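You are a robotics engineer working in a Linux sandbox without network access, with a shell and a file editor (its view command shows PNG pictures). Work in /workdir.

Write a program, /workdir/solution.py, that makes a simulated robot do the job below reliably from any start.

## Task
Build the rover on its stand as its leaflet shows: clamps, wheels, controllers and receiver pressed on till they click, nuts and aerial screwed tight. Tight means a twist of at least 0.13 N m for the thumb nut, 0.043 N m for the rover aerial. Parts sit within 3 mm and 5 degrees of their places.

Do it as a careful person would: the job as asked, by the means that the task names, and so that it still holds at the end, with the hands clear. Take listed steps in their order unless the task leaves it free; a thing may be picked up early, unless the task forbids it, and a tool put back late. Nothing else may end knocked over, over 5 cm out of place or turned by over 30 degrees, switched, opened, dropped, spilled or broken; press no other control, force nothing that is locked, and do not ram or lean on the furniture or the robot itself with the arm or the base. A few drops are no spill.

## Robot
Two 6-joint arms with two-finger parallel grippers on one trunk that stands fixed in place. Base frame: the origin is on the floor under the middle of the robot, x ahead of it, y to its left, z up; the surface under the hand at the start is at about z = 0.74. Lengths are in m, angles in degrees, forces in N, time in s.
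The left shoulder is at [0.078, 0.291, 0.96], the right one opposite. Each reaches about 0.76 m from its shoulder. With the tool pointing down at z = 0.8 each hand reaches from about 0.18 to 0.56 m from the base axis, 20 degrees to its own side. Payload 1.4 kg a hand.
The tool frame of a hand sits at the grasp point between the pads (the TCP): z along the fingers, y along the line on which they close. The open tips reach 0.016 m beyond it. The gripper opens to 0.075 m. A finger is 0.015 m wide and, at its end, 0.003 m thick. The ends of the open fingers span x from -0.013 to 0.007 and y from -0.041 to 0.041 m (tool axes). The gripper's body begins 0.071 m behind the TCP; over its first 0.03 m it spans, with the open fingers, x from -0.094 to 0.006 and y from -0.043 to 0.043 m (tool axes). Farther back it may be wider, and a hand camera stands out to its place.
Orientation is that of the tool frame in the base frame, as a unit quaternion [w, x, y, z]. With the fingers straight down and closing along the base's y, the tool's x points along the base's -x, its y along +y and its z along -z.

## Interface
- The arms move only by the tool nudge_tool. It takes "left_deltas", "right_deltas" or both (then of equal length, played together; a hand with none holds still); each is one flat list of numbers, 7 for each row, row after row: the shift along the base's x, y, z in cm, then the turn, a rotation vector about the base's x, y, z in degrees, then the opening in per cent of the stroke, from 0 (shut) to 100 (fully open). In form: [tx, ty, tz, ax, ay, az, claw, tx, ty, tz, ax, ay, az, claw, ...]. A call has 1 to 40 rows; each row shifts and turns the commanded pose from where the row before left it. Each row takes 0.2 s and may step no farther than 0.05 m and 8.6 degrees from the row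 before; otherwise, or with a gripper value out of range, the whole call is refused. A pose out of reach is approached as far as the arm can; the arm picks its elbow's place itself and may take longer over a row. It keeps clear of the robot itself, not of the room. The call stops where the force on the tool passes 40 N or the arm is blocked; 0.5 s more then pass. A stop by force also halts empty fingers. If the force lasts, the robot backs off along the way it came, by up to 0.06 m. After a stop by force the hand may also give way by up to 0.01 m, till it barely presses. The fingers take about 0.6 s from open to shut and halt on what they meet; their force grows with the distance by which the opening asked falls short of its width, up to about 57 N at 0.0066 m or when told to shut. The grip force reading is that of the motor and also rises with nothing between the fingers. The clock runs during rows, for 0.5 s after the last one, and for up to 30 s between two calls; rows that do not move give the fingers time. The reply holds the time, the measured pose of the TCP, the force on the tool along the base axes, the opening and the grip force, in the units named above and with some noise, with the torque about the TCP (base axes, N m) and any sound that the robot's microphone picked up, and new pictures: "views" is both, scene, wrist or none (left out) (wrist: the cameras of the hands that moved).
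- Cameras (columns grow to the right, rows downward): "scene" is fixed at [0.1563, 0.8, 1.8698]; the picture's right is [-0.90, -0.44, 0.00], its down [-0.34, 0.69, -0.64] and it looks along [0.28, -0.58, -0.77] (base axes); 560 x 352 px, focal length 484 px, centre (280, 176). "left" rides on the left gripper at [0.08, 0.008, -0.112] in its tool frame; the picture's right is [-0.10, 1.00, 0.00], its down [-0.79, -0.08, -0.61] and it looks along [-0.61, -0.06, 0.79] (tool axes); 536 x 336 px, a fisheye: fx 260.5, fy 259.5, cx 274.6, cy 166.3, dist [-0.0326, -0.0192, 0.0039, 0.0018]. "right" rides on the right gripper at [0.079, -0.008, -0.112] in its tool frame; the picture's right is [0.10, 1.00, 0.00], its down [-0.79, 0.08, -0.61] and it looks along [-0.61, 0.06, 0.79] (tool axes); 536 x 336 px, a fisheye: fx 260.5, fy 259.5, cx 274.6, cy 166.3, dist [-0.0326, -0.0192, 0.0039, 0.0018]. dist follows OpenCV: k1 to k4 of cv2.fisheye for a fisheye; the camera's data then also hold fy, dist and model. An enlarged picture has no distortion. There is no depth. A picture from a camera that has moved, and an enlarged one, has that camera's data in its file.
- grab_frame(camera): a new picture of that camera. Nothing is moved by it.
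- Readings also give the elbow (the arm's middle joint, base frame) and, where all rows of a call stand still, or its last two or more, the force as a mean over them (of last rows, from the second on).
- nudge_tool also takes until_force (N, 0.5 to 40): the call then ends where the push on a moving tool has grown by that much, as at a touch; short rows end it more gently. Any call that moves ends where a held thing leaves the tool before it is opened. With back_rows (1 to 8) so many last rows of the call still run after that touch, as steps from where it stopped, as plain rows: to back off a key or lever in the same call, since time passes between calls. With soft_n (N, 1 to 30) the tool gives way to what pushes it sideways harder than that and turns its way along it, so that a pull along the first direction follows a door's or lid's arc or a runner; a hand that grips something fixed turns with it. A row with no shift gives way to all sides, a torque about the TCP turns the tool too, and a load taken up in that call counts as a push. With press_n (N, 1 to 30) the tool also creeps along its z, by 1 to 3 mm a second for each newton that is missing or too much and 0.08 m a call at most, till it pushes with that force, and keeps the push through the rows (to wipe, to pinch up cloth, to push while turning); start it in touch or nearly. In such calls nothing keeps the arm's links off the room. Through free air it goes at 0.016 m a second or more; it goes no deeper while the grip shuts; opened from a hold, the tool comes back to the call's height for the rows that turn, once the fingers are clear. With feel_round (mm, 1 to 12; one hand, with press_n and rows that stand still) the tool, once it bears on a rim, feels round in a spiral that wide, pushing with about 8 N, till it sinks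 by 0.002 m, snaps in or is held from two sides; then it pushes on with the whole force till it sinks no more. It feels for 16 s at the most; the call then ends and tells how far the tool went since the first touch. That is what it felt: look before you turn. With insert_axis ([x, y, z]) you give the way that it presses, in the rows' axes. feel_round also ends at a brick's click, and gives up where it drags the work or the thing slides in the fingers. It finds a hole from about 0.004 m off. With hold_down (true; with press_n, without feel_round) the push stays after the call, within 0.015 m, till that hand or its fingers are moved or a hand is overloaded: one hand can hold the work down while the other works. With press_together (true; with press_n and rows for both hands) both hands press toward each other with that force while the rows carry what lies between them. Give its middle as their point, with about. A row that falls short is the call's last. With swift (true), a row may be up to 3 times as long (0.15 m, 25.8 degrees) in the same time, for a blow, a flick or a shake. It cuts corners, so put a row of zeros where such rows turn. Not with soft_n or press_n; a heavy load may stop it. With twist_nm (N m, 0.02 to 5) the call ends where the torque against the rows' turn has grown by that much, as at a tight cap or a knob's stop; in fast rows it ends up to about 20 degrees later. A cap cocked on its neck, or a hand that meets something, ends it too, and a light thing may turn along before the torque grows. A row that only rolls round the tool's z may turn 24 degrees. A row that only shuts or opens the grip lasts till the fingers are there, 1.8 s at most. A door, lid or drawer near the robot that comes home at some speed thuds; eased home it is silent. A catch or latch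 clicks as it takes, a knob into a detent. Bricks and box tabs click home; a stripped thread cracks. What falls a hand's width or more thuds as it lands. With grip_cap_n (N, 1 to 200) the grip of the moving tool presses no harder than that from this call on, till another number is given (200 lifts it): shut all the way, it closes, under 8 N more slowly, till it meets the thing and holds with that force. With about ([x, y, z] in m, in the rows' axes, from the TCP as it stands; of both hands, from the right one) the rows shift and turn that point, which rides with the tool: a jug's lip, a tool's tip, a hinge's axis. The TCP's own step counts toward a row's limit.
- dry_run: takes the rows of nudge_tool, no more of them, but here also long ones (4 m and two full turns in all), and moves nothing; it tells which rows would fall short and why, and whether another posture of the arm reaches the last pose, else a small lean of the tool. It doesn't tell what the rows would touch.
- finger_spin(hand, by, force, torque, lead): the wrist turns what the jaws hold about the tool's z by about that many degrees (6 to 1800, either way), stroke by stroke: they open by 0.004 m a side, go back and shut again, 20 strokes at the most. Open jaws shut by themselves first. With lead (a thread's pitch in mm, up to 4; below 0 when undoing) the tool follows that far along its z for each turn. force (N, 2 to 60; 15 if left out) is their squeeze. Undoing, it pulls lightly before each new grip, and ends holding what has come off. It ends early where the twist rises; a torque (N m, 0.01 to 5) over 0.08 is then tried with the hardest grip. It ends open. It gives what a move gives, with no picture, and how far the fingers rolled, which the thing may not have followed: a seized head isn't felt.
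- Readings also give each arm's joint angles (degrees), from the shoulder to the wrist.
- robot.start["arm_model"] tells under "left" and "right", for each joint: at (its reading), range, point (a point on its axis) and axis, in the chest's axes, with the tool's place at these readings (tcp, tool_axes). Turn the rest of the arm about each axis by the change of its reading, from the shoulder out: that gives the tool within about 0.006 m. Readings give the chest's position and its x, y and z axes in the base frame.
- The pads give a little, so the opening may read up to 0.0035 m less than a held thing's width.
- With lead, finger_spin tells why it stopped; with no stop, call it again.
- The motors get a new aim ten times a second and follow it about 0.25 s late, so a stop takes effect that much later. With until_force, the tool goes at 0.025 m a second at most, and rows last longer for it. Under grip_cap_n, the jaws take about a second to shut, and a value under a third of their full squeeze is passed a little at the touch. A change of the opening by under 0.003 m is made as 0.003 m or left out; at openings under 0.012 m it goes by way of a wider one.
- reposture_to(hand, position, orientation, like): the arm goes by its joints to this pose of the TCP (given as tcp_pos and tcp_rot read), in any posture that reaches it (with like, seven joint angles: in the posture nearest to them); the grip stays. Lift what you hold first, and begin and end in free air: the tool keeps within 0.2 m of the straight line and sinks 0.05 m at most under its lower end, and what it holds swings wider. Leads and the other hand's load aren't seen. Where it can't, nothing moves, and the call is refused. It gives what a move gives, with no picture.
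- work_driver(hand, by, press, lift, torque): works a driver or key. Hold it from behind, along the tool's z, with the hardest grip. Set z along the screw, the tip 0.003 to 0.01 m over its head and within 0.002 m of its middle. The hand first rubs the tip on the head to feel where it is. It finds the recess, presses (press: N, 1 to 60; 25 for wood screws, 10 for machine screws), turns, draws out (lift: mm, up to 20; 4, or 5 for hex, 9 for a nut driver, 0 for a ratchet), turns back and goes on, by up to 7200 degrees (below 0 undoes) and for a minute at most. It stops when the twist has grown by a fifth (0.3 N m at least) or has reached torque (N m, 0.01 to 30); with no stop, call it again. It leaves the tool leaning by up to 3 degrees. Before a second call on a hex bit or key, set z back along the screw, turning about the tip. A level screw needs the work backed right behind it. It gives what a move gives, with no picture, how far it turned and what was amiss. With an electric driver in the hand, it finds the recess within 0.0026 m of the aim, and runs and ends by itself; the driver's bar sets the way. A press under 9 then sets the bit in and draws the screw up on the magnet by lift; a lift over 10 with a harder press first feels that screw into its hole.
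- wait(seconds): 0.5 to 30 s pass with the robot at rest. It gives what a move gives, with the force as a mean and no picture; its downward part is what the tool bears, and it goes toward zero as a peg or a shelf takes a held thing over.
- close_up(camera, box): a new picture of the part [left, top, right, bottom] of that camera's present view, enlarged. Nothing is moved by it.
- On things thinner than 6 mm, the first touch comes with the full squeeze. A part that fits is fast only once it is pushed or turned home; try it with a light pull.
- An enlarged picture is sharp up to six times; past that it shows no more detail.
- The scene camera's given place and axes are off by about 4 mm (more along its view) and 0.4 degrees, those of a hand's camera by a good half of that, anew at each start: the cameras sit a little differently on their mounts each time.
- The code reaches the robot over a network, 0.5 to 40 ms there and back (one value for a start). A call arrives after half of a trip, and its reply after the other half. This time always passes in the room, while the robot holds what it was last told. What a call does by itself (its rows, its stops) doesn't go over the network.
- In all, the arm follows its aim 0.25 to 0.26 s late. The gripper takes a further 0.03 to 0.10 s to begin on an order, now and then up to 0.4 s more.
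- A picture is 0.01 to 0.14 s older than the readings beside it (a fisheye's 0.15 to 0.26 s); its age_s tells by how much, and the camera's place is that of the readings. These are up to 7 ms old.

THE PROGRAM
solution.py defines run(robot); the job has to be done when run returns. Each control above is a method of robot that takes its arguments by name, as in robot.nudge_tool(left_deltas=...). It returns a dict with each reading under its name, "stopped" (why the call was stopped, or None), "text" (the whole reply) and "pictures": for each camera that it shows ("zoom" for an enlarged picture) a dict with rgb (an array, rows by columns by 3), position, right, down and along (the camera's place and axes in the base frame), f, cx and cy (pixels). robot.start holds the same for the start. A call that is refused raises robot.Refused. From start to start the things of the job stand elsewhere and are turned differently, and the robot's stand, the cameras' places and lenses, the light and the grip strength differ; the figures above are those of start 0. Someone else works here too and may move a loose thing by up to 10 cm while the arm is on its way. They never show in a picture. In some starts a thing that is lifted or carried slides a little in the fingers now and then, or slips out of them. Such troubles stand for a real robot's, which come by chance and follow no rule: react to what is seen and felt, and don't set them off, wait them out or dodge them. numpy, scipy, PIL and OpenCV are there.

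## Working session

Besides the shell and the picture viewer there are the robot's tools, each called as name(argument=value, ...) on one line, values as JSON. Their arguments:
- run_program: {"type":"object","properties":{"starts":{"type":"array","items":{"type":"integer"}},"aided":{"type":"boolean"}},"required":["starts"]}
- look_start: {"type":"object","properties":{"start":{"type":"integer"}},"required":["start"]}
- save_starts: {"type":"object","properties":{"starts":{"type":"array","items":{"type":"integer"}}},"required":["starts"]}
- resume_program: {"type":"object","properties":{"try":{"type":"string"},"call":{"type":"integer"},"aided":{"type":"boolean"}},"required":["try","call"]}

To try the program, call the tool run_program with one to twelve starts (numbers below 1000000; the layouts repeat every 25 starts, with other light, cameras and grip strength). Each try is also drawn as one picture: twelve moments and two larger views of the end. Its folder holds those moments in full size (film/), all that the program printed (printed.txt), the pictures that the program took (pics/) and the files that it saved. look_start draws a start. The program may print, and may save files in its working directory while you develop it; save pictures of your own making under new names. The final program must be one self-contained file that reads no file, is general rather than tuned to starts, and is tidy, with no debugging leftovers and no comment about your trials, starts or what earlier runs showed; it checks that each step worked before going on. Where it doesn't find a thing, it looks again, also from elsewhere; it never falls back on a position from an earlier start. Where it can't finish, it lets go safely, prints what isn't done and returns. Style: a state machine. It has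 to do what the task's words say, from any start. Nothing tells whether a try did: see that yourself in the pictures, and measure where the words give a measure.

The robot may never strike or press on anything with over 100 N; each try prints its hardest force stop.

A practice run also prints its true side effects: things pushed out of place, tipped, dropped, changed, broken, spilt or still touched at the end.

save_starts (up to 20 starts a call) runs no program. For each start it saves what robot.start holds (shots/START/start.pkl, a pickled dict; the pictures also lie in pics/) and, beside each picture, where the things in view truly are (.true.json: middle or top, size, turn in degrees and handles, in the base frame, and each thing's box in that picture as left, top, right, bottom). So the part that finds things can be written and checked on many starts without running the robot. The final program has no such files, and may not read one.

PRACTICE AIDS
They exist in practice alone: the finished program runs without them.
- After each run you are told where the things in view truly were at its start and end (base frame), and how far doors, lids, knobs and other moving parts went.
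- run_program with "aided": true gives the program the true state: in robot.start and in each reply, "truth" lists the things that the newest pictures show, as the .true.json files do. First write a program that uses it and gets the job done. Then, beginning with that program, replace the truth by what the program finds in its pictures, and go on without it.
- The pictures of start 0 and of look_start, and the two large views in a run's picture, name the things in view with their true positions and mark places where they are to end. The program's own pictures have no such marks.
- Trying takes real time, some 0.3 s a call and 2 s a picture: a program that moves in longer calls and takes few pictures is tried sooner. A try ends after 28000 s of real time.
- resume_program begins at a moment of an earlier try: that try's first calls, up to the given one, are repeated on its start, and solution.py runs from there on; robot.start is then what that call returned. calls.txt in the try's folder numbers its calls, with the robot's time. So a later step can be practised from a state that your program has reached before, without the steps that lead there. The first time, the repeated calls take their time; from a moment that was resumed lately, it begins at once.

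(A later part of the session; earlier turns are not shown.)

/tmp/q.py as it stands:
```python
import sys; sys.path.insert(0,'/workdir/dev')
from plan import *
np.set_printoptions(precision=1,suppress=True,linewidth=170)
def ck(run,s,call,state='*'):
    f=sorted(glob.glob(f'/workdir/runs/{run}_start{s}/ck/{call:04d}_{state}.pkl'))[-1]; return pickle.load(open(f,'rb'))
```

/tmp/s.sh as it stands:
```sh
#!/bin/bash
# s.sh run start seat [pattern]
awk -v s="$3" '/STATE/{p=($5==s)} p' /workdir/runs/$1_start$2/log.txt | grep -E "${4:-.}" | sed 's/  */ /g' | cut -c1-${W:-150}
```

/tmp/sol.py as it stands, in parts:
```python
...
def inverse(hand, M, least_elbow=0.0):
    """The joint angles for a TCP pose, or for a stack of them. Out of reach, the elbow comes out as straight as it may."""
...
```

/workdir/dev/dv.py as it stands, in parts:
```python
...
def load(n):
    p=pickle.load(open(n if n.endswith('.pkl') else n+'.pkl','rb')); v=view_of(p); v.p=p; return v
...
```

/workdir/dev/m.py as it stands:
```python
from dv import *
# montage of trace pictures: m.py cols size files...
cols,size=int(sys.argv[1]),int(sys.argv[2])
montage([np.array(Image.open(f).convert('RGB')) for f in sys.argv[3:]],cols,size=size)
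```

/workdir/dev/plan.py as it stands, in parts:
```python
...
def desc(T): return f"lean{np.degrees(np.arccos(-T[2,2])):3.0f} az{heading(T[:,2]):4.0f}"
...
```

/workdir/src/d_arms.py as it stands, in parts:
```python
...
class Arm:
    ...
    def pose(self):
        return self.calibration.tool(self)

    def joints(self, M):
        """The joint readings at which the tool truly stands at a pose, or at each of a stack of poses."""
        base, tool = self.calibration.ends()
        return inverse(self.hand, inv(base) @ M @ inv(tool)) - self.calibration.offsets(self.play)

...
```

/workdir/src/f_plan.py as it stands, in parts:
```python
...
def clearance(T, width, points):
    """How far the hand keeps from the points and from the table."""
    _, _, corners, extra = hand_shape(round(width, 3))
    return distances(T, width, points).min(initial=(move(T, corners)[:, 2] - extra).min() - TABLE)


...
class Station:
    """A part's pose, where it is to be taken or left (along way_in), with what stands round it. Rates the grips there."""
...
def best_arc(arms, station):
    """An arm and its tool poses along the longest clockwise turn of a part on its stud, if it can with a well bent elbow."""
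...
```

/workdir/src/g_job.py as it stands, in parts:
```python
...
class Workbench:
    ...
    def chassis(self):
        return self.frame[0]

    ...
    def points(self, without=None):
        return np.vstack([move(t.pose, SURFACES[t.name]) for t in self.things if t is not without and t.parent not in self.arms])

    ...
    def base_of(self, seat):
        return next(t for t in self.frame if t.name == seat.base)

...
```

```bash
cd /workdir; for s in 50 52; do echo == $s; W=150 /tmp/s.sh 028 $s 6 'STATE|ROUTE|grip|aim|TROUBLE|see wheel' | head -19; done;  W=150 /tmp/s.sh 028 54 1 'STATE|ROUTE|grip|aim|TROUBLE|see motor' | head -17; W=150 /tmp/s.sh 028 61 0 'STATE|ROUTE|grip|aim|TROUBLE|see motor' | awk '/^\[(8[0-9]|9|10)/' | head -14
```

```text
== 50
[471 1037s] STATE plan 6 wheel
[471 1037s] ROUTE left 19.6 1.75 [554.64 205.27 771.92]
[471 1037s] STATE inspect 6 wheel
[474 1048s] see wheel found 0.33 sure 0.26 surprise 19.1 moved [-0.37 0.07 -9.72 -8. -0.11 -6.45]
[474 1048s] see wheel found 0.47 sure 0.41 surprise 31.4 moved [ 0.53 -0.04 -5.7 -26.56 2.67 -6.68]
[474 1048s] STATE plan 6 wheel
[474 1048s] ROUTE left 19.6 1.82 [528.07 207.93 765.62]
[474 1048s] STATE take 6 wheel
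[477 1053s] see wheel found 0.49 sure 0.49 surprise 15.8 moved [ 0.43 -0.08 -4.54 -0.83 -4.26 -3.67]
[480 1058s] grip 19.2 for 19.6 [-0.21 -0.14 0.33 -0.17 0.79 0.61]
[483 1060s] see wheel found 0.51 sure 0.51 surprise 14.9 moved [ 1.33 5.11 0.46 -3.29 -0.41 -1.98]
[483 1060s] see wheel found 0.62 sure 0.62 surprise 8.3 moved [ 2.46 6.38 -0.14 -6.43 0.77 -2.46]
[483 1060s] STATE fit 6 wheel
[485 1065s] see wheel found 0.85 sure 0.85 surprise 33.7 moved [ 0.34 5.99 -2.5 -3.17 1.6 0.74]
[485 1065s] aim 24.17 [-6.05 0.02 17. ] room 32.95 -17.16
[485 1065s] TROUBLE the wheel sits badly in the fingers
[485 1065s] STATE recover 6 wheel
[488 1071s] see wheel found 0.66 sure 0.66 surprise 2.4 moved [ 0.72 2.48 -0.11 -1.86 0.23 0.06]
[488 1071s] see wheel found 0.72 sure 0.72 surprise 1.4 moved [-0.17 3.28 0.33 -2.63 0.36 0.23]
== 52
[506 869s] STATE plan 6 wheel
[506 869s] ROUTE left 19.6 2.12 [527.04 180.95 773.6 ]
[506 869s] STATE inspect 6 wheel
[509 891s] see wheel found 0.73 sure 0.55 surprise 0.6 moved [ 0.19 0.02 0.24 -4.03 -0.69 0.11]
[509 891s] see wheel found 0.87 sure 0.84 surprise 4.6 moved [ 0.06 0.01 0.49 -4.05 1.72 -0.09]
[509 891s] STATE plan 6 wheel
[509 891s] ROUTE left 19.6 2.13 [522.98 182.66 772.21]
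[509 891s] STATE take 6 wheel
[512 895s] see wheel found 0.88 sure 0.86 surprise 1.3 moved [ 0.31 -0.03 0.15 0.71 -0.5 -1.1 ]
[514 898s] grip 19.1 for 19.6 [-0.13 0.03 0.45 0.43 0.16 -0.39]
[517 901s] see wheel found 0.95 sure 0.95 surprise 2.4 moved [-0.54 -2.48 0.28 0.77 0.38 -0.11]
[517 901s] STATE fit 6 wheel
[521 908s] see wheel found 1.0 sure 0.98 surprise 8.2 moved [-0.21 -4.43 0.09 3.32 0.19 -0.7 ]
[521 908s] aim 21.7 [-1.56 -0. 11.21] room -16.24 3.69
[521 908s] TROUBLE the wheel sits badly in the fingers
[521 908s] STATE recover 6 wheel
[524 915s] see wheel found 0.92 sure 0.91 surprise 2.0 moved [-0.34 -2.42 0.32 0.92 0.35 -0.25]
[532 924s] STATE plan 6 wheel
[532 924s] ROUTE left 19.6 staged 1.72 [524.7 181.98 770.94]
[89 168s] STATE plan 1 motor
[89 168s] ROUTE right 5.0 0.95 [ 589.03 -179.97 749.85]
[89 168s] STATE inspect 1 motor
[92 181s] see motor found 0.85 sure 0.8 surprise 0.5 moved [ 0.1 0.05 0.22 -1.27 1.93 -0.81]
[92 181s] see motor found 0.88 sure 0.82 surprise 0.6 moved [-0.04 -0.25 0.02 -1.97 1.84 -0.41]
[92 181s] STATE plan 1 motor
[92 181s] ROUTE right 5.0 1.26 [ 587.06 -178.13 749.49]
[92 181s] STATE take 1 motor
[95 186s] see motor found 0.94 sure 0.89 surprise 0.6 moved [-0.16 0.05 -0.09 0.15 -1.31 -0.18]
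[97 190s] grip 3.5 for 5.0 [ 0.11 -0.3 -0.24 -0.12 0.32 0.12]
[100 192s] see motor found 0.85 sure 0.38 surprise 0.2 moved [ 0.42 -0.18 -0.09 0.13 0.05 0.33]
[100 192s] see motor found 0.85 sure 0.39 surprise 0.1 moved [ 0.45 -0.29 -0.06 0.13 0.14 0.28]
[100 192s] see motor found 0.86 sure 0.39 surprise 0.0 moved [ 0.44 -0.32 -0.07 0.13 0.14 0.28]
[100 192s] STATE fit 1 motor
[103 199s] see motor found 0.87 sure 0.44 surprise 1.3 moved [ 0.06 0.06 0.45 0.16 -0.36 0.08]
[103 199s] see motor found 0.85 sure 0.42 surprise 1.2 moved [-0.66 0.3 0.86 -0.12 -1. 0.01]
[103 199s] see motor found 0.85 sure 0.43 surprise 0.5 moved [-0.66 0.38 0.93 -0.14 -1.01 -0. ]
[81 165s] see motor found 0.89 sure 0.89 surprise 1.5 moved [-0.2 0.03 -0.44 0.73 -0.36 -0.5 ]
[81 165s] STATE stage 0 motor
[83 171s] see motor found 0.9 sure 0.88 surprise 0.9 moved [-0.03 -0.29 -0.32 0.47 0.38 -0.23]
[88 178s] STATE plan 0 motor
[88 178s] ROUTE right 5.0 0.71 [ 438.82 -556.16 752.29]
[88 178s] STATE inspect 0 motor
[90 181s] see motor found 0.88 sure 0.86 surprise 1.3 moved [-0.06 0.03 -0.2 -1.46 -0.8 2.22]
[90 181s] STATE plan 0 motor
[90 181s] ROUTE right 5.0 0.71 [ 437.36 -556.96 752.12]
[90 181s] STATE take 0 motor
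[93 186s] see motor found 0.81 sure 0.8 surprise 1.8 moved [-0.18 0.19 0.22 0.01 0.13 2.45]
[95 190s] grip 3.6 for 5.0 [ 0.08 0.12 -0.33 -0.31 -0.01 0.92]
[98 193s] see motor found 0.89 sure 0.87 surprise 1.0 moved [-0.25 0.33 0.33 -0.23 0.22 0.16]
[98 193s] STATE fit 0 motor
```

```bash
cd /workdir; grep -E "see chassis" runs/028_start56/log.txt | sed 's/  */ /g' | awk '$6<0.5' | head -5; W=150 /tmp/s.sh 028 56 12 'STATE|ROUTE|grip|TROUBLE|MISFIT|stroke|dragged|!' | tail -32 | cut -c1-140; W=150 /tmp/s.sh 028 56 13 'STATE|ROUTE|grip|TROUBLE|MISFIT|stroke|dragged|!|see ch' | head -22
```

```text
[742 1192s] see chassis found 0.48 sure 0.0 surprise 4.4 moved [0.6 0.78 1.08 0.4 1.41 0.11]
[1770 2485s] see chassis found 0.39 sure 0.0 surprise 8.4 moved [ 0.33 0.22 -0.54 0.26 -3.06 7.76]
[1784 2503s] see chassis found 0.39 sure 0.0 surprise 7.8 moved [-0.08 0.07 -1.12 5.25 3.55 -1.11]
[1853 2596s] see chassis found 0.29 sure 0.0 surprise 10.4 moved [-0.16 -0.38 0.43 0.54 1.99 9.2 ]
[1856 2602s] see chassis found 0.33 sure 0.0 surprise 9.3 moved [-0.28 -0.87 1.47 3.41 1.79 3.72]
[1705 2398s] stroke grip 10 w 18.6 at [ 4.97 0.25 -3.62] end 4 5 [-0.57 0.03 -0.47 5.79 -1.88 -4.29] T [0.09 0.08 0.08] None
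[1711 2405s] stroke grip 10 w 18.8 at [ 7.02 1.75 -2.95] end 4 5 [-0.62 -0.32 0.01 7.53 -0.24 -4.09] T [ 0.1 -0.1 0.12] None
[1717 2412s] stroke grip 10 w 18.4 at [ 6.99 1.2 -1.81] end 4 5 [-0.85 -0.22 -0.32 7.33 -0.06 -3.11] T [0.04 0.11 0.11] None
[1723 2419s] stroke grip 10 w 18.6 at [ 5.78 0.63 -3.05] end 4 5 [-0.59 -0.31 -0.34 5.87 -0.56 -3.38] T [0.04 0.11 0.09] None
[1729 2427s] stroke grip 10 w 18.6 at [ 6.08 0.46 -2.78] end 4 5 [-0.47 -0.19 -0.05 6.53 -0.51 -3.57] T [0.09 0. 0.13] None
[1735 2434s] stroke grip 10 w 18.6 at [ 5.61 1.03 -3.24] end 4 5 [-0.81 0.04 -0.19 6.09 -0.11 -3.87] T [ 0.15 -0.02 0.12] None
[1741 2441s] stroke grip 10 w 18.6 at [ 5.33 2.23 -4.25] end 4 5 [-0.57 0.03 -0.47 5.91 -0.92 -4.79] T [ 0.07 -0.11 0.08] None
[1747 2449s] stroke grip 10 w 18.8 at [ 5.67 2.24 -4.03] end 4 5 [-0.48 -0.57 -0.29 6.92 -0.39 -5.03] T [0.04 0.03 0.11] None
[1753 2456s] stroke grip 10 w 18.8 at [ 5.87 1.31 -4.09] end 4 5 [-0.66 0.3 -0.26 6.5 -0.45 -5.14] T [-0.01 -0.08 0.09] None
[1755 2459s] STATE check 12 nut
[1756 2459s] MISFIT nut [-0.93 0.14 1.56] 0.17 0.62
[1756 2459s] STATE fasten 12 nut
[1766 2475s] stroke grip 10 w 0.0 at [13.41 4.11 0.62] end 0 17 [ 0.92 -2.6 0.25 13.41 4.11 0.62] T [ 0.09 -0.01 0.02] None
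[1779 2496s] ! nudge_tool stopped: stopped in row 7 (right hand): the held thing left the tool; the commanded pose is now the measured one
[1779 2496s] stroke grip 10 w 0.0 at [ 7.37 3.66 -0.32] end 7 13 [-0.48 -3.71 1.15 20.27 -2.04 2.38] T [0.01 0. 0.11] stopped in row 7 (righ
[1793 2514s] stroke grip 10 w 18.8 at [ 3.86 -0.91 1.63] end 8 9 [-0.58 -2.16 -1.03 5.28 -6.14 1.05] T [-0.11 -0.08 -0.02] None
[1797 2521s] stroke grip 10 w 19.2 at [0.91 0. 1.79] end 8 9 [-0.45 -1.48 -0.28 1.22 -2.99 0.94] T [-0.04 0.02 0.1 ] None
[1802 2529s] stroke grip 10 w 19.2 at [1.04 0.43 1.54] end 8 9 [ 0.04 -1.62 0.03 1.93 -2.64 1.44] T [-0.12 -0.01 0.04] None
[1807 2536s] stroke grip 10 w 19.4 at [1.62 0.78 1.61] end 8 9 [-0.06 -1.51 -0.02 2.82 -4.14 0.91] T [ 0.04 -0.1 0.06] None
[1813 2544s] stroke grip 10 w 19.4 at [1.51 0.49 1.86] end 8 9 [ 0.05 -1.35 0.39 2.26 -1.46 2.15] T [ 0. -0.07 0.13] None
[1817 2550s] stroke grip 10 w 19.6 at [ 1.4 -0.25 1.75] end 8 9 [ 0.16 -1.53 0.07 2.49 -3.41 1.43] T [-0.06 0.11 0.09] None
[1823 2559s] stroke grip 50 w 18.4 at [ 1.97 -1. 2.14] end 8 9 [-0.68 -1.92 -0.09 3.77 -2.52 1.24] T [-0.1 -0.16 0.08] None
[1829 2568s] stroke grip 50 w 18.2 at [ 3.25 -1.35 2.12] end 8 9 [-0.55 -2.33 0.11 4.82 -3.2 1.48] T [-0.21 -0.05 0.06] None
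[1835 2578s] stroke grip 50 w 18.2 at [ 3.61 -1.19 2.13] end 8 9 [-0.74 -2.13 0.64 4.73 -1.98 1.81] T [-0.19 -0.07 0.12] None
[1841 2586s] ! nudge_tool stopped: stopped in row 3 (right hand): the torque grew by the amount asked; the commanded pose is now the measure
[1841 2586s] stroke grip 50 w 18.4 at [3.57 0.55 2.57] end 1 9 [-0.1 -2.48 -0.3 2.77 0.81 3.13] T [-0.15 -0.18 -0.02] stopped in row 3 (righ
[1848 2592s] ! nudge_tool stopped: stopped in row 3 (right hand): the torque grew by the amount asked; the commanded pose is now the measure
[1848 2592s] stroke grip 50 w 18.2 at [ 1.12 -0.81 2.81] end 1 9 [-0.2 -2.41 -1.14 2.67 -0.93 3.28] T [-0.19 -0.02 -0.03] stopped in row 3 (
[1852 2596s] STATE check 12 nut
[1859 2608s] MISFIT nut [ 0.19 0.13 -0.35] 2.62 0.63
[1859 2608s] STATE accept 12 nut
[1859 2608s] STATE choose 12 nut
[1859 2608s] STATE plan 13 nut
[1859 2608s] ROUTE right 19.6 0.35 [ 303.77 -381.76 739.98]
[1859 2608s] STATE inspect 13 nut
[1861 2616s] STATE plan 13 nut
[1861 2616s] ROUTE right 19.6 0.36 [ 300.83 -382.54 739.4 ]
[1861 2616s] STATE take 13 nut
[1867 2624s] grip 18.4 for 19.6 [-0.08 -0.14 -0.07 1.16 -1.64 -0.83]
[1870 2627s] STATE fit 13 nut
[1872 2634s] see chassis found 0.41 sure 0.0 surprise 5.7 moved [-0.27 -0.37 1.17 4.4 2.28 0.01]
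[1874 2638s] see chassis found 0.42 sure 0.0 surprise 8.6 moved [ 0.41 -1.19 1.2 3.53 0.78 2.98]
[1874 2638s] TROUBLE the seat of the nut cannot be seen
[1874 2638s] STATE recover 13 nut
[1882 2656s] STATE plan 13 nut
[1882 2656s] ROUTE right 19.6 0.45 [ 299.55 -381.74 737.55]
[1882 2656s] STATE inspect 13 nut
[1884 2662s] STATE plan 13 nut
[1884 2662s] ROUTE right 19.6 1.04 [ 304.02 -379.04 735.91]
[1884 2662s] STATE take 13 nut
[1889 2670s] grip 18.8 for 19.6 [ 0.19 0.28 0.29 -0.97 1.23 -2.33]
[1892 2673s] STATE fit 13 nut
[1895 2679s] see chassis found 0.64 sure 0.0 surprise 13.1 moved [-1.26 -0.06 1.97 4.33 0.03 -0.46]
[1897 2684s] see chassis found 0.5 sure 0.0 surprise 11.6 moved [-0.99 -0.18 1.53 0.66 1.03 6.19]
```

```bash
cd /workdir; for s in 57 54; do W=150 /tmp/s.sh 028 $s 17 'STATE|ROUTE|grip|TROUBLE|MISFIT|see|dragged|!' | head -22; done; for s in 52 55; do W=150 /tmp/s.sh 028 $s 5 'STATE|ROUTE|grip|TROUBLE|MISFIT|press|dragged|!|TEXT|SKIP' | tail -12; done
```

```text
[976 1692s] STATE plan 17 aerial
[976 1692s] ROUTE right 12.6 1.57 [463.3 238.68 744.12]
[976 1692s] STATE inspect 17 aerial
[978 1699s] see holder found 0.55 sure 0.54 surprise 22.2 moved [ 0.09 0.27 -5.32 -1.87 0.24 7.52]
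[978 1699s] see aerial found 0.97 sure 0.9 surprise 19.5 moved [ 0.15 0.53 -3.16 2.51 2.66 4.17]
[978 1699s] STATE plan 17 aerial
[978 1699s] ROUTE right 12.6 1.88 [463.59 241.31 746.87]
[978 1699s] STATE take 17 aerial
[982 1702s] see holder found 0.57 sure 0.56 surprise 16.2 moved [-0.51 0.27 -0.36 2.09 2.55 6.83]
[982 1702s] see aerial found 0.99 sure 0.94 surprise 30.2 moved [-0.07 0.61 -0.26 3.29 4.77 3.09]
[990 1711s] grip 0.0 for 12.6 [ 0.52 -0.21 0.09 0.22 1.89 6.96]
[990 1711s] TROUBLE the fingers missed the aerial
[990 1711s] STATE recover 17 aerial
[992 1714s] STATE plan 17 aerial
[992 1714s] ROUTE left 12.6 staged 1.27 [466.46 246. 745.79]
[992 1714s] STATE inspect 17 aerial
[996 1725s] see holder found 0.55 sure 0.43 surprise 12.5 moved [ 0.14 0. -1.15 1.38 6.62 2.98]
[996 1725s] see aerial found 0.14 sure 0.06 surprise 27.7 moved [-0.14 -0.02 0.07 1.75 6.03 -1.48]
[998 1727s] see holder found 0.57 sure 0.51 surprise 21.7 moved [ 0.05 -0.21 -0.22 -0.36 4.27 7.16]
[998 1727s] see aerial found 0.23 sure 0.14 surprise 7.8 moved [-0.43 0.01 -0.08 0.18 2.89 -0. ]
[998 1727s] STATE search 17 aerial
[1000 1730s] see round found 0.0 sure 0.0 surprise 0.0 moved [0. 0. 0. 0. 0. 0.]
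[1607 2896s] STATE plan 17 aerial
[1607 2896s] ROUTE left 12.6 1.27 [485.71 433.08 746.25]
[1607 2896s] STATE inspect 17 aerial
[1609 2903s] see holder found 0.75 sure 0.71 surprise 49.5 moved [ 0.73 0.26 0.95 4.08 -6.13 12.24]
[1609 2903s] see aerial found 0.77 sure 0.76 surprise 19.3 moved [-0.09 0.63 0.43 -0.08 3.76 5.27]
[1609 2903s] STATE plan 17 aerial
[1609 2903s] STATE finish 17 aerial
[1609 2903s] STATE choose 17 aerial
[478 826s] STATE inspect 5 clamp
[480 831s] STATE plan 5 clamp
[480 831s] ROUTE right 8.9 0.31 [ 555.36 -236.35 748.79]
[480 831s] STATE take 5 clamp
[486 840s] grip 7.9 for 8.9 [-0. 0.09 -0.05 -0.4 -0.45 1.57]
[489 843s] STATE fit 5 clamp
[505 869s] STATE check 5 clamp
[506 869s] MISFIT clamp [12.51 -0.88 -1.9 ] 3.04 0.79
[506 869s] STATE plan 5 clamp
[506 869s] STATE finish 5 clamp
[506 869s] SKIPPED 5 clamp
[506 869s] STATE choose 5 clamp
[357 634s] STATE inspect 5 clamp
[359 639s] STATE plan 5 clamp
[359 639s] ROUTE left 8.9 1.04 [399.22 121.18 746.96]
[359 639s] STATE take 5 clamp
[366 650s] grip 8.0 for 8.9 [ 0.04 0.01 -0.06 0.93 -0.32 -0.64]
[369 653s] STATE fit 5 clamp
[386 680s] STATE check 5 clamp
[387 680s] MISFIT clamp [11.51 -1.17 -2.84] 11.43 0.94
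[387 680s] STATE plan 5 clamp
[387 680s] STATE finish 5 clamp
[387 680s] SKIPPED 5 clamp
[387 680s] STATE choose 5 clamp
```

```bash
cd /workdir; python dev/m.py 4 450 runs/028_start57/tr/0978_holder.jpg runs/028_start57/tr/0978_aerial.jpg runs/028_start57/tr/0982_holder.jpg runs/028_start57/tr/0982_aerial.jpg runs/028_start57/tr/0996_holder.jpg runs/028_start57/tr/1000_round.jpg runs/028_start54/tr/1609_holder.jpg runs/028_start54/tr/1609_aerial.jpg runs/028_start56/tr/1756_chassis.jpg runs/028_start56/tr/1770_chassis.jpg runs/028_start50/tr/0474_wheel.jpg runs/028_start50/tr/0477_wheel.jpg
```

```text
(no output)
```

View /tmp/a.png

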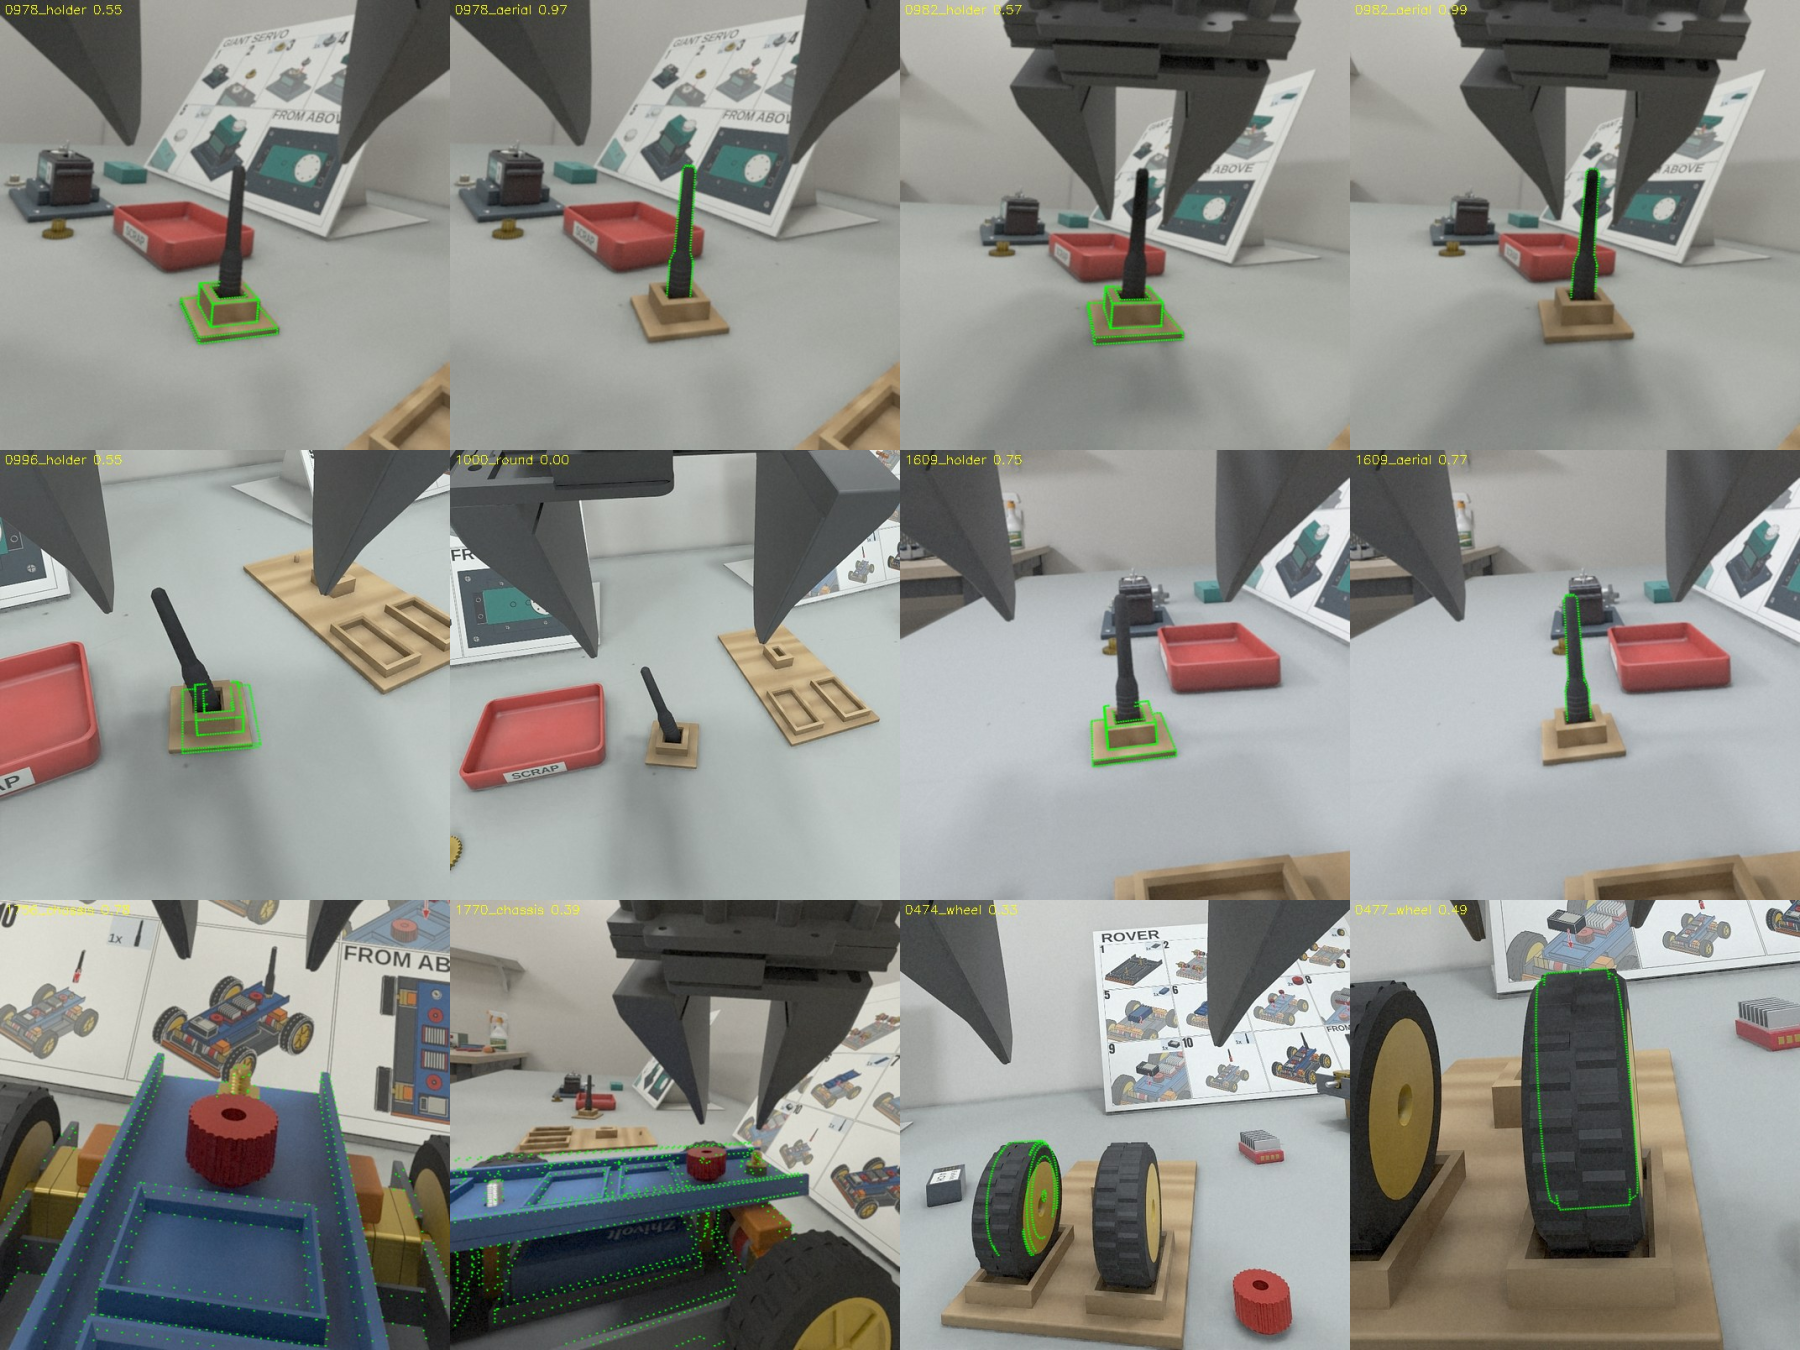

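```bash
cd /workdir; W=150 /tmp/s.sh 028 56 12 'STATE|ROUTE|TROUBLE|MISFIT|ARC|stroke|see ch' | awk '{n=substr($1,2)+0} n>1480 && n<1772' | cut -c1-135 | awk '/stroke/{c++; if(c>4 && c<20) next} {print}'; sed -n 1757,1770p runs/028_start56/calls.txt | tr '\n' ';'; cat > /tmp/t.py <<'E'
exec(open('/tmp/q.py').read())
w=ck('028',56,1756,'fasten'); s=w.seat; base=w.base_of(s).pose
a,arc=best_arc(w.arms,Station('nut',base@s.home,w.points(s.thing),UP)); print(a.hand,a.calibration.x[:6],len(a.calibration.sights),w.chassis.pose[:3,3])
for T in arc: print(desc(T),a.joints(T),clearance(T,0.028,w.points(s.thing))/MM)
E
python /tmp/t.py
```

```text
[1483 2139s] stroke grip 10 w 18.6 at [3.33 0.27 0.76] end 4 5 [-0.12 -0.46 -0.27 3.29 -0.45 0.08] T [-0.02 -0.05 0.15] None
[1489 2146s] stroke grip 10 w 18.6 at [ 2.25 0.9 -0.25] end 4 5 [ 0.29 -0.17 0.24 2.62 -1.14 -0.62] T [-0.02 0.11 0.1 ] None
[1495 2154s] stroke grip 10 w 18.6 at [ 2.61 -0.22 0.04] end 4 5 [ 0.01 -0.03 0.01 2.8 -0.53 -1.26] T [ 0.08 -0.02 0.13] None
[1501 2160s] stroke grip 10 w 18.6 at [3.44 0.19 2.14] end 4 5 [-0.16 -0.4 -0.18 4.69 -2.19 0.74] T [-0.05 -0.12 0.09] None
[1597 2271s] stroke grip 10 w 18.4 at [5.83 1.16 0.49] end 4 5 [-0.19 -0.55 -0.05 5.85 -0.19 -0.98] T [ 0.08 -0.07 0.15] None
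[1603 2278s] stroke grip 10 w 18.8 at [ 4.27 0.48 -0.71] end 4 5 [-0.12 0.06 -0.04 4.58 -0.89 -1.14] T [ 0.03 -0.02 0.1 ] None
[1609 2284s] stroke grip 10 w 18.4 at [5.81 1.93 0.12] end 4 5 [-0.02 -0.17 0.12 6.74 -2.34 -0.75] T [ 0.09 -0.05 0.09] None
[1615 2291s] stroke grip 10 w 18.8 at [ 4.21 1.16 -2.31] end 4 5 [-0.02 -0.04 -0.25 4.65 -0.78 -2.69] T [0.07 0.06 0.1 ] None
[1621 2298s] stroke grip 10 w 18.4 at [ 5.21 0.94 -0.61] end 4 5 [-0.34 -0.05 -0.37 5.99 -1.98 -1.37] T [0. 0.04 0.01] None
[1627 2306s] stroke grip 10 w 18.6 at [ 4.46 0.12 -1.88] end 4 5 [-0.44 0.2 -0.18 5.14 -0.63 -2.92] T [ 0.06 -0.1 0.08] None
[1633 2313s] stroke grip 10 w 18.4 at [6.13 0.93 0.41] end 4 5 [-0.39 -0.45 0.11 7.53 -0.35 -0.88] T [0.03 0.03 0.05] None
[1639 2320s] stroke grip 10 w 18.6 at [ 5.69 0.51 -1.67] end 4 5 [-0.31 -0.4 -0.11 5.61 -0.18 -2.82] T [ 0.12 -0.12 0.11] None
[1645 2327s] stroke grip 10 w 18.4 at [ 6.01 1.24 -1.79] end 4 5 [-0.1 -0.29 -0.03 6.45 -0.34 -2.06] T [0.06 0.15 0.09] None
[1651 2334s] stroke grip 10 w 18.4 at [ 6.23 1.32 -0.04] end 4 5 [-0.42 -0.47 -0.15 6.85 -1.09 -0.77] T [0.01 0.03 0.1 ] None
[1657 2341s] stroke grip 10 w 18.4 at [ 6.14 0.82 -0.88] end 4 5 [-0.38 -0.21 -0.26 6.51 -0.5 -1.79] T [ 0. -0.07 0.13] None
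[1663 2348s] stroke grip 10 w 18.4 at [ 5.92 1.5 -0.17] end 4 5 [-0.16 -0.55 -0.17 6.7 -0.81 -1.29] T [ 0.03 -0.03 0.06] None
[1669 2356s] stroke grip 10 w 18.4 at [ 5.69 1.62 -1.38] end 4 5 [-0.14 -0.3 0.08 6.73 -1.04 -2.27] T [0.05 0.04 0.11] None
[1675 2363s] stroke grip 10 w 18.6 at [ 5.43 0.67 -2.82] end 4 5 [-0.36 -0.05 -0.01 5.9 -0.78 -3.56] T [ 0.03 -0.03 0.06] None
[1681 2369s] stroke grip 10 w 18.8 at [ 5.51 1.19 -2.77] end 4 5 [-0.38 -0.32 -0.26 5.94 -0.36 -3.81] T [ 0.02 -0.08 0.09] None
[1687 2376s] stroke grip 10 w 18.4 at [ 6.37 1.39 -1.09] end 4 5 [-0.53 -0.31 -0.19 7.2 -0.4 -2.18] T [ 0.05 -0.06 0.15] None
[1693 2383s] stroke grip 10 w 18.4 at [ 6.03 2.48 -1.6 ] end 4 5 [-0.43 -0.1 -0.16 7.25 -1.42 -2.51] T [0.06 0.01 0.08] None
[1699 2391s] stroke grip 10 w 18.4 at [ 6.77 1.07 -1.53] end 4 5 [-0.63 -0.46 -0.22 6.89 -0.27 -2.48] T [0.01 0.01 0.1 ] None
[1705 2398s] stroke grip 10 w 18.6 at [ 4.97 0.25 -3.62] end 4 5 [-0.57 0.03 -0.47 5.79 -1.88 -4.29] T [0.09 0.08 0.08] None
[1711 2405s] stroke grip 10 w 18.8 at [ 7.02 1.75 -2.95] end 4 5 [-0.62 -0.32 0.01 7.53 -0.24 -4.09] T [ 0.1 -0.1 0.12] None
[1717 2412s] stroke grip 10 w 18.4 at [ 6.99 1.2 -1.81] end 4 5 [-0.85 -0.22 -0.32 7.33 -0.06 -3.11] T [0.04 0.11 0.11] None
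[1723 2419s] stroke grip 10 w 18.6 at [ 5.78 0.63 -3.05] end 4 5 [-0.59 -0.31 -0.34 5.87 -0.56 -3.38] T [0.04 0.11 0.09] None
[1729 2427s] stroke grip 10 w 18.6 at [ 6.08 0.46 -2.78] end 4 5 [-0.47 -0.19 -0.05 6.53 -0.51 -3.57] T [0.09 0. 0.13] None
[1735 2434s] stroke grip 10 w 18.6 at [ 5.61 1.03 -3.24] end 4 5 [-0.81 0.04 -0.19 6.09 -0.11 -3.87] T [ 0.15 -0.02 0.12] None
[1741 2441s] stroke grip 10 w 18.6 at [ 5.33 2.23 -4.25] end 4 5 [-0.57 0.03 -0.47 5.91 -0.92 -4.79] T [ 0.07 -0.11 0.08] None
[1747 2449s] stroke grip 10 w 18.8 at [ 5.67 2.24 -4.03] end 4 5 [-0.48 -0.57 -0.29 6.92 -0.39 -5.03] T [0.04 0.03 0.11] None
[1753 2456s] stroke grip 10 w 18.8 at [ 5.87 1.31 -4.09] end 4 5 [-0.66 0.3 -0.26 6.5 -0.45 -5.14] T [-0.01 -0.08 0.09] None
[1755 2459s] STATE check 12 nut
[1756 2459s] see chassis found 0.78 sure 0.0 surprise 3.6 moved [ 0.03 -0.11 -0.09 1.01 -0.75 0.33]
[1756 2459s] MISFIT nut [-0.93 0.14 1.56] 0.17 0.62
[1756 2459s] STATE fasten 12 nut
[1758 2465s] see chassis found 0.62 sure 0.0 surprise 2.5 moved [ 0.06 -0.09 0.09 0.59 -0.4 -0.45]
[1763 2472s] ARC right 9 45.17 1.56 62.67
[1766 2475s] stroke grip 10 w 0.0 at [13.41 4.11 0.62] end 0 17 [ 0.92 -2.6 0.25 13.41 4.11 0.62] T [ 0.09 -0.01 0.02] None
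[1770 2485s] see chassis found 0.39 sure 0.0 surprise 8.4 moved [ 0.33 0.22 -0.54 0.26 -3.06 7.76]
1757 2464.9 s nudge_tool;1758 2465.0 s close_up;1759 2467.9 s nudge_tool;1760 2468.9 s nudge_tool;1761 2469.6 s nudge_tool;1762 2470.4 s nudge_tool;1763 2471.5 s nudge_tool;1764 2472.5 s nudge_tool;1765 2473.4 s nudge_tool;1766 2475.3 s nudge_tool;1767 2480.9 s nudge_tool;1768 2482.9 s nudge_tool;1769 2485.0 s nudge_tool;1770 2485.1 s close_up;right [-0.4  0.2 -0.1  2.   0.9  5.6] 23 [ 0.6 -0.2  0.8]
lean 45 az  74 [  4.3  55.   62.9  41.5  47.1 -69.1] 0.8499785623226116
lean 45 az  59 [  5.6  46.9  79.5  21.1  53.9 -50.2] 1.5712865092951804
lean 45 az  44 [  7.6  42.1  89.7   7.4  63.6 -33.9] 1.9185281374238856
lean 45 az  29 [ 10.2  39.5  95.5  -0.5  75.2 -19.8] 3.6049162598011315
lean 45 az  14 [13.2 38.5 97.6 -3.4 87.8 -6.8] 4.691684073695029
lean 45 az  -1 [ 16.2  39.1  96.2  -1.4 100.4   6.1] 4.70728534805985
lean 45 az -16 [ 18.9  41.4  91.2   5.5 112.3  19.9] 4.691684073695251
lean 45 az -31 [ 21.1  45.7  81.9  18.  122.4  35.7] 3.6049162598012563
lean 45 az -46 [ 22.5  53.   66.8  37.  129.8  54.1] 1.9185281374237746
```

```bash
cd /workdir; cat > /tmp/t.py <<'E'
exec(open('/tmp/q.py').read())
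for s in (56,59):
  last=None
  for f in sorted(glob.glob(f'/workdir/runs/028_start{s}/ck/*.pkl')):
    n=int(f.split('/')[-1][:4])
    if n==last or not (s==56 and 690<n<1900 or s==59 and 640<n<1100): continue
    last=n
    w=pickle.load(open(f,'rb')); a=w.arms[1]
    if np.abs(a.q-PARK).max()<15: continue
    if f.endswith(('check.pkl','fit.pkl')): print(s,f.split('/')[-1],gap(a.aim,a.read),'dq',inverse(a.hand,a.read)-inverse(a.hand,a.aim),'sag',a.sag*1000,'q',a.q)
E
python /tmp/t.py; grep -c . runs/028_start56/log.txt; grep TEXT runs/028_start56/log.txt | sed 's/^\[[0-9]* [0-9]*s\]//' | cut -c1-170 | sed 's/[0-9.-]\+/#/g' | sort | uniq -c | sort -rn | head -12
```

```text
56 0712_check.pkl [-0.2  0.5  0.2  2.8 -1.8 -4.3] dq [-0.2  1.5 -1.8  0.8 -0.1 -0.4] sag [-2.1  1.   2.1] q [ 7.2 51.3 59.4 42.8 92.1  0.4]
56 0726_check.pkl [-0.3  0.2  0.1  0.6 -1.9 -2.7] dq [-0.1  0.5 -0.4  0.2  0.2 -0.4] sag [-2.5  2.5  0.6] q [  4.5  44.7  75.2  28.8  79.6 -16.3]
56 0815_check.pkl [-0.3  0.8  0.3  2.2 -1.7 -2.3] dq [-0.4  0.9 -1.1  0.7 -0.4 -0.7] sag [-2.5  2.2  0.4] q [ 31.1  33.3  94.1  31.3 112.9  36.8]
56 0829_fit.pkl [ 0.2  0.6  0.1  1.7 -0.8 -3.9] dq [-0.   1.6 -2.1  1.1 -0.  -0.1] sag [-2.5  1.9  0.3] q [-23.   54.7  54.8  54.5  84.8 -23.6]
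56 0857_check.pkl [-0.2  0.7  0.4  2.2 -2.9 -2.8] dq [-0.4  1.2 -1.3  0.8 -0.1 -0.7] sag [-2.5  1.   1.6] q [ 8.8 33.3 88.7 43.4 91.2  2.1]
56 0870_check.pkl [-0.   0.4  0.2  4.2 -0.8 -5.3] dq [-0.1  1.9 -2.2  0.7 -0.  -0.4] sag [-2.5  1.7 -1.1] q [ 6.1 51.6 62.4 63.  89.  21.3]
56 0887_fit.pkl [-1.4  0.5  0.1  1.1 -6.1 -9.2] dq [-0.4  0.6  0.3  0.4 -0.2 -0.5] sag [-2.5  1.3  0.3] q [64.  63.  52.1 31.5 98.4  8.5]
56 0906_check.pkl [-0.3  0.4  0.1  1.7 -2.  -3.4] dq [-0.2  0.8 -0.6  0.2 -0.  -0.4] sag [-1.9  0.5  1.1] q [16.9 35.9 91.3 19.6 99.2  8.7]
56 0919_fit.pkl [  0.6   1.1  -0.1  -0.4   0.7 -10.3] dq [ 0.1  1.6 -1.5  1.1  0.2  0.1] sag [-2.5  2.  -0. ] q [-33.4  63.4  60.9   8.4  68.1 -25.4]
56 0944_check.pkl [-0.3  0.3  0.   3.8 -2.  -4.6] dq [-0.4  1.2 -0.8 -0.1 -0.2 -0.4] sag [-2.5  1.9  2. ] q [ 18.7  25.6 111.1  -6.3 103.6   6.4]
56 0958_fit.pkl [-0.3  0.3 -0.   2.5 -1.4 -5. ] dq [-0.3  1.1 -0.9  0.3 -0.  -0.3] sag [-2.5  1.1  0.1] q [ 32.6  53.   68.8  27.8  79.9 -22.3]
56 0988_check.pkl [ 0.1  0.4  0.1  3.6 -0.4 -4.4] dq [-0.2  1.6 -2.   0.7 -0.3 -0.2] sag [-2.1  2.5  1.7] q [ 15.5  51.   53.6  52.2 100.7  22.1]
56 1034_check.pkl [-0.2  0.5 -0.3  3.1 -1.2 -2.4] dq [-0.1  1.  -1.4  0.9  0.2  0. ] sag [-2.5  1.   0.3] q [  9.9  33.9  92.5   7.3  76.  -19.1]
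56 1076_check.pkl [ 0.   0.3 -0.2  4.  -1.7 -3.3] dq [-0.3  1.2 -1.2  0.4 -0.1 -0. ] sag [-2.5  0.9 -0.9] q [  9.6  34.   93.6   6.1  76.  -19. ]
56 1109_fit.pkl [-0.   0.6 -0.   4.  -0.3 -5. ] dq [-0.   1.7 -2.1  1.   0.  -0. ] sag [-2.5  0.3  0.7] q [  0.4  43.8  85.4  22.2 103.1  19.9]
56 1144_check.pkl [-0.1 -0.1  0.2  5.4 -1.7 -1.8] dq [-0.3  1.5 -2.4  0.6 -0.1 -0.6] sag [-2.5  1.9  1.4] q [ 15.3  52.9  49.2  54.6 103.   24.3]
56 1190_check.pkl [-0.   0.3 -0.1  3.9 -0.1 -2.8] dq [-0.1  1.1 -1.3  0.5 -0.   0. ] sag [-2.5  1.   0.3] q [ 10.1  33.5  93.1   6.5  76.2 -18.6]
56 1239_check.pkl [ 0.1  0.4 -0.1  3.4 -1.3 -4.6] dq [-0.3  1.2 -1.1  0.3 -0.2  0. ] sag [-2.5  1.  -1.4] q [  9.8  34.   93.    6.4  75.7 -19.2]
56 1286_check.pkl [-0.1  0.2 -0.4  2.4 -1.  -3.2] dq [-0.1  0.8 -0.7  0.1  0.3  0.2] sag [-2.5  0.6 -1.3] q [  9.8  33.6  93.6   6.3  75.4 -19.5]
56 1326_fit.pkl [ 0.1  0.4  0.1  3.2 -0.1 -3.4] dq [-0.   1.3 -1.4  0.6 -0.1 -0. ] sag [-2.5  0.9 -0.6] q [ -6.4  39.9  91.1  26.8  66.6 -52.1]
56 1393_check.pkl [ 0.2  0.3  0.   4.6 -0.9 -2.4] dq [-0.4  1.4 -2.   0.8 -0.4 -0.2] sag [-2.5  0.8 -1.4] q [ 16.4  44.1  68.8  35.4 105.2  22. ]
56 1755_check.pkl [-0.8  0.1 -0.1 10.6  0.8 -9.8] dq [-0.   3.2 -2.9 -0.   0.5 -0.5] sag [-2.5 -2.4  2.5] q [ 16.3  37.5  89.6   5.9 101.8   5.1]
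56 1852_check.pkl [-0.1  0.6 -0.2 -0.9  0.1 -5.1] dq [ 0.1  0.5  0.1 -0.1  0.2  0.2] sag [-2.5 -2.3 -2.5] q [  6.6  35.8  90.5  11.5  62.6 -34.3]
56 1870_fit.pkl [ 0.1  0.3 -0.  -0.8  0.2 -1.3] dq [-0.   0.3 -0.   0.  -0.  -0. ] sag [ 0.3 -0.2 -0.3] q [-14.8  11.2 133.5  38.7 107.9 101.9]
56 1892_fit.pkl [ 0.1  0.6  0.1 -0.8 -0.  -0.3] dq [-0.   0.4 -0.4  0.6  0.  -0.1] sag [ 0. -0. -0.] q [-18.   14.1 131.3  27.8  88.7  -5.1]
59 0652_check.pkl [-0.2  0.5  0.4 -1.9 -1.3 -2.4] dq [-0.1  0.   0.3  0.1 -0.3 -0.4] sag [ 2.   1.9 -1.3] q [19.3 49.  69.6 28.4 99.1 18.7]
59 0681_fit.pkl [ 0.3  0.8  0.  -1.7  0.5 -2.5] dq [-0.   0.5 -0.5  0.9  0.1 -0.1] sag [ 0.5  0.3 -1.8] q [-30.1  42.6  88.7  23.8  74.3 -24.7]
59 0721_check.pkl [-0.1  0.6  0.   0.8 -2.6 -0.3] dq [-0.3  0.9 -1.7  1.4 -0.3 -0.3] sag [-0.6  1.5 -0.2] q [18.7 55.6 48.5 49.2 97.4 20.2]
59 0736_fit.pkl [ 0.4  0.9  0.  -0.4  0.2 -0.4] dq [ 0.   0.5 -1.5  1.9  0.  -0. ] sag [ 0.7  0.1 -2.5] q [-28.1  54.4  71.9  12.1 103.6  18.4]
59 0758_check.pkl [-0.2  0.8 -0.   0.6 -1.8 -2.4] dq [-0.2  0.8 -1.4  1.3 -0.2 -0.1] sag [-0.3  1.4 -2.5] q [ 18.8  50.3  62.6  26.1 100.9  18.1]
59 0900_check.pkl [ 0.1  0.6 -0.2 -1.2  0.1 -5.2] dq [ 0.   0.3  0.4 -0.4  0.1  0.4] sag [-1.4 -2.2 -2.2] q [  6.2  51.7  67.3  19.7  47.8 -33.8]
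59 1044_check.pkl [-0.3  0.5 -0.3 -1.3 -0.1 -4.1] dq [ 0.1  0.2  0.5 -0.4  0.3  0.4] sag [ 2.5 -2.2 -1.5] q [  8.4  44.8  72.5  40.   48.4 -54.4]
59 1056_fit.pkl [-0.2  0.6  0.1 -2.9  0.2 -4.9] dq [ 0.2  0.5  0.3 -0.2  0.   0.1] sag [ 1.2 -0.9  0.5] q [ 24.5  27.5 116.7   0.7  90.9   6. ]
59 1092_check.pkl [-0.2  0.3 -0.  -0.9 -2.3 -5.9] dq [-0.2 -0.   1.2 -0.9 -0.  -0.2] sag [2.5 2.5 2.4] q [ 19.4  50.7  58.3  37.  100.   19.4]
2289
      6     TEXT heard: snap
```

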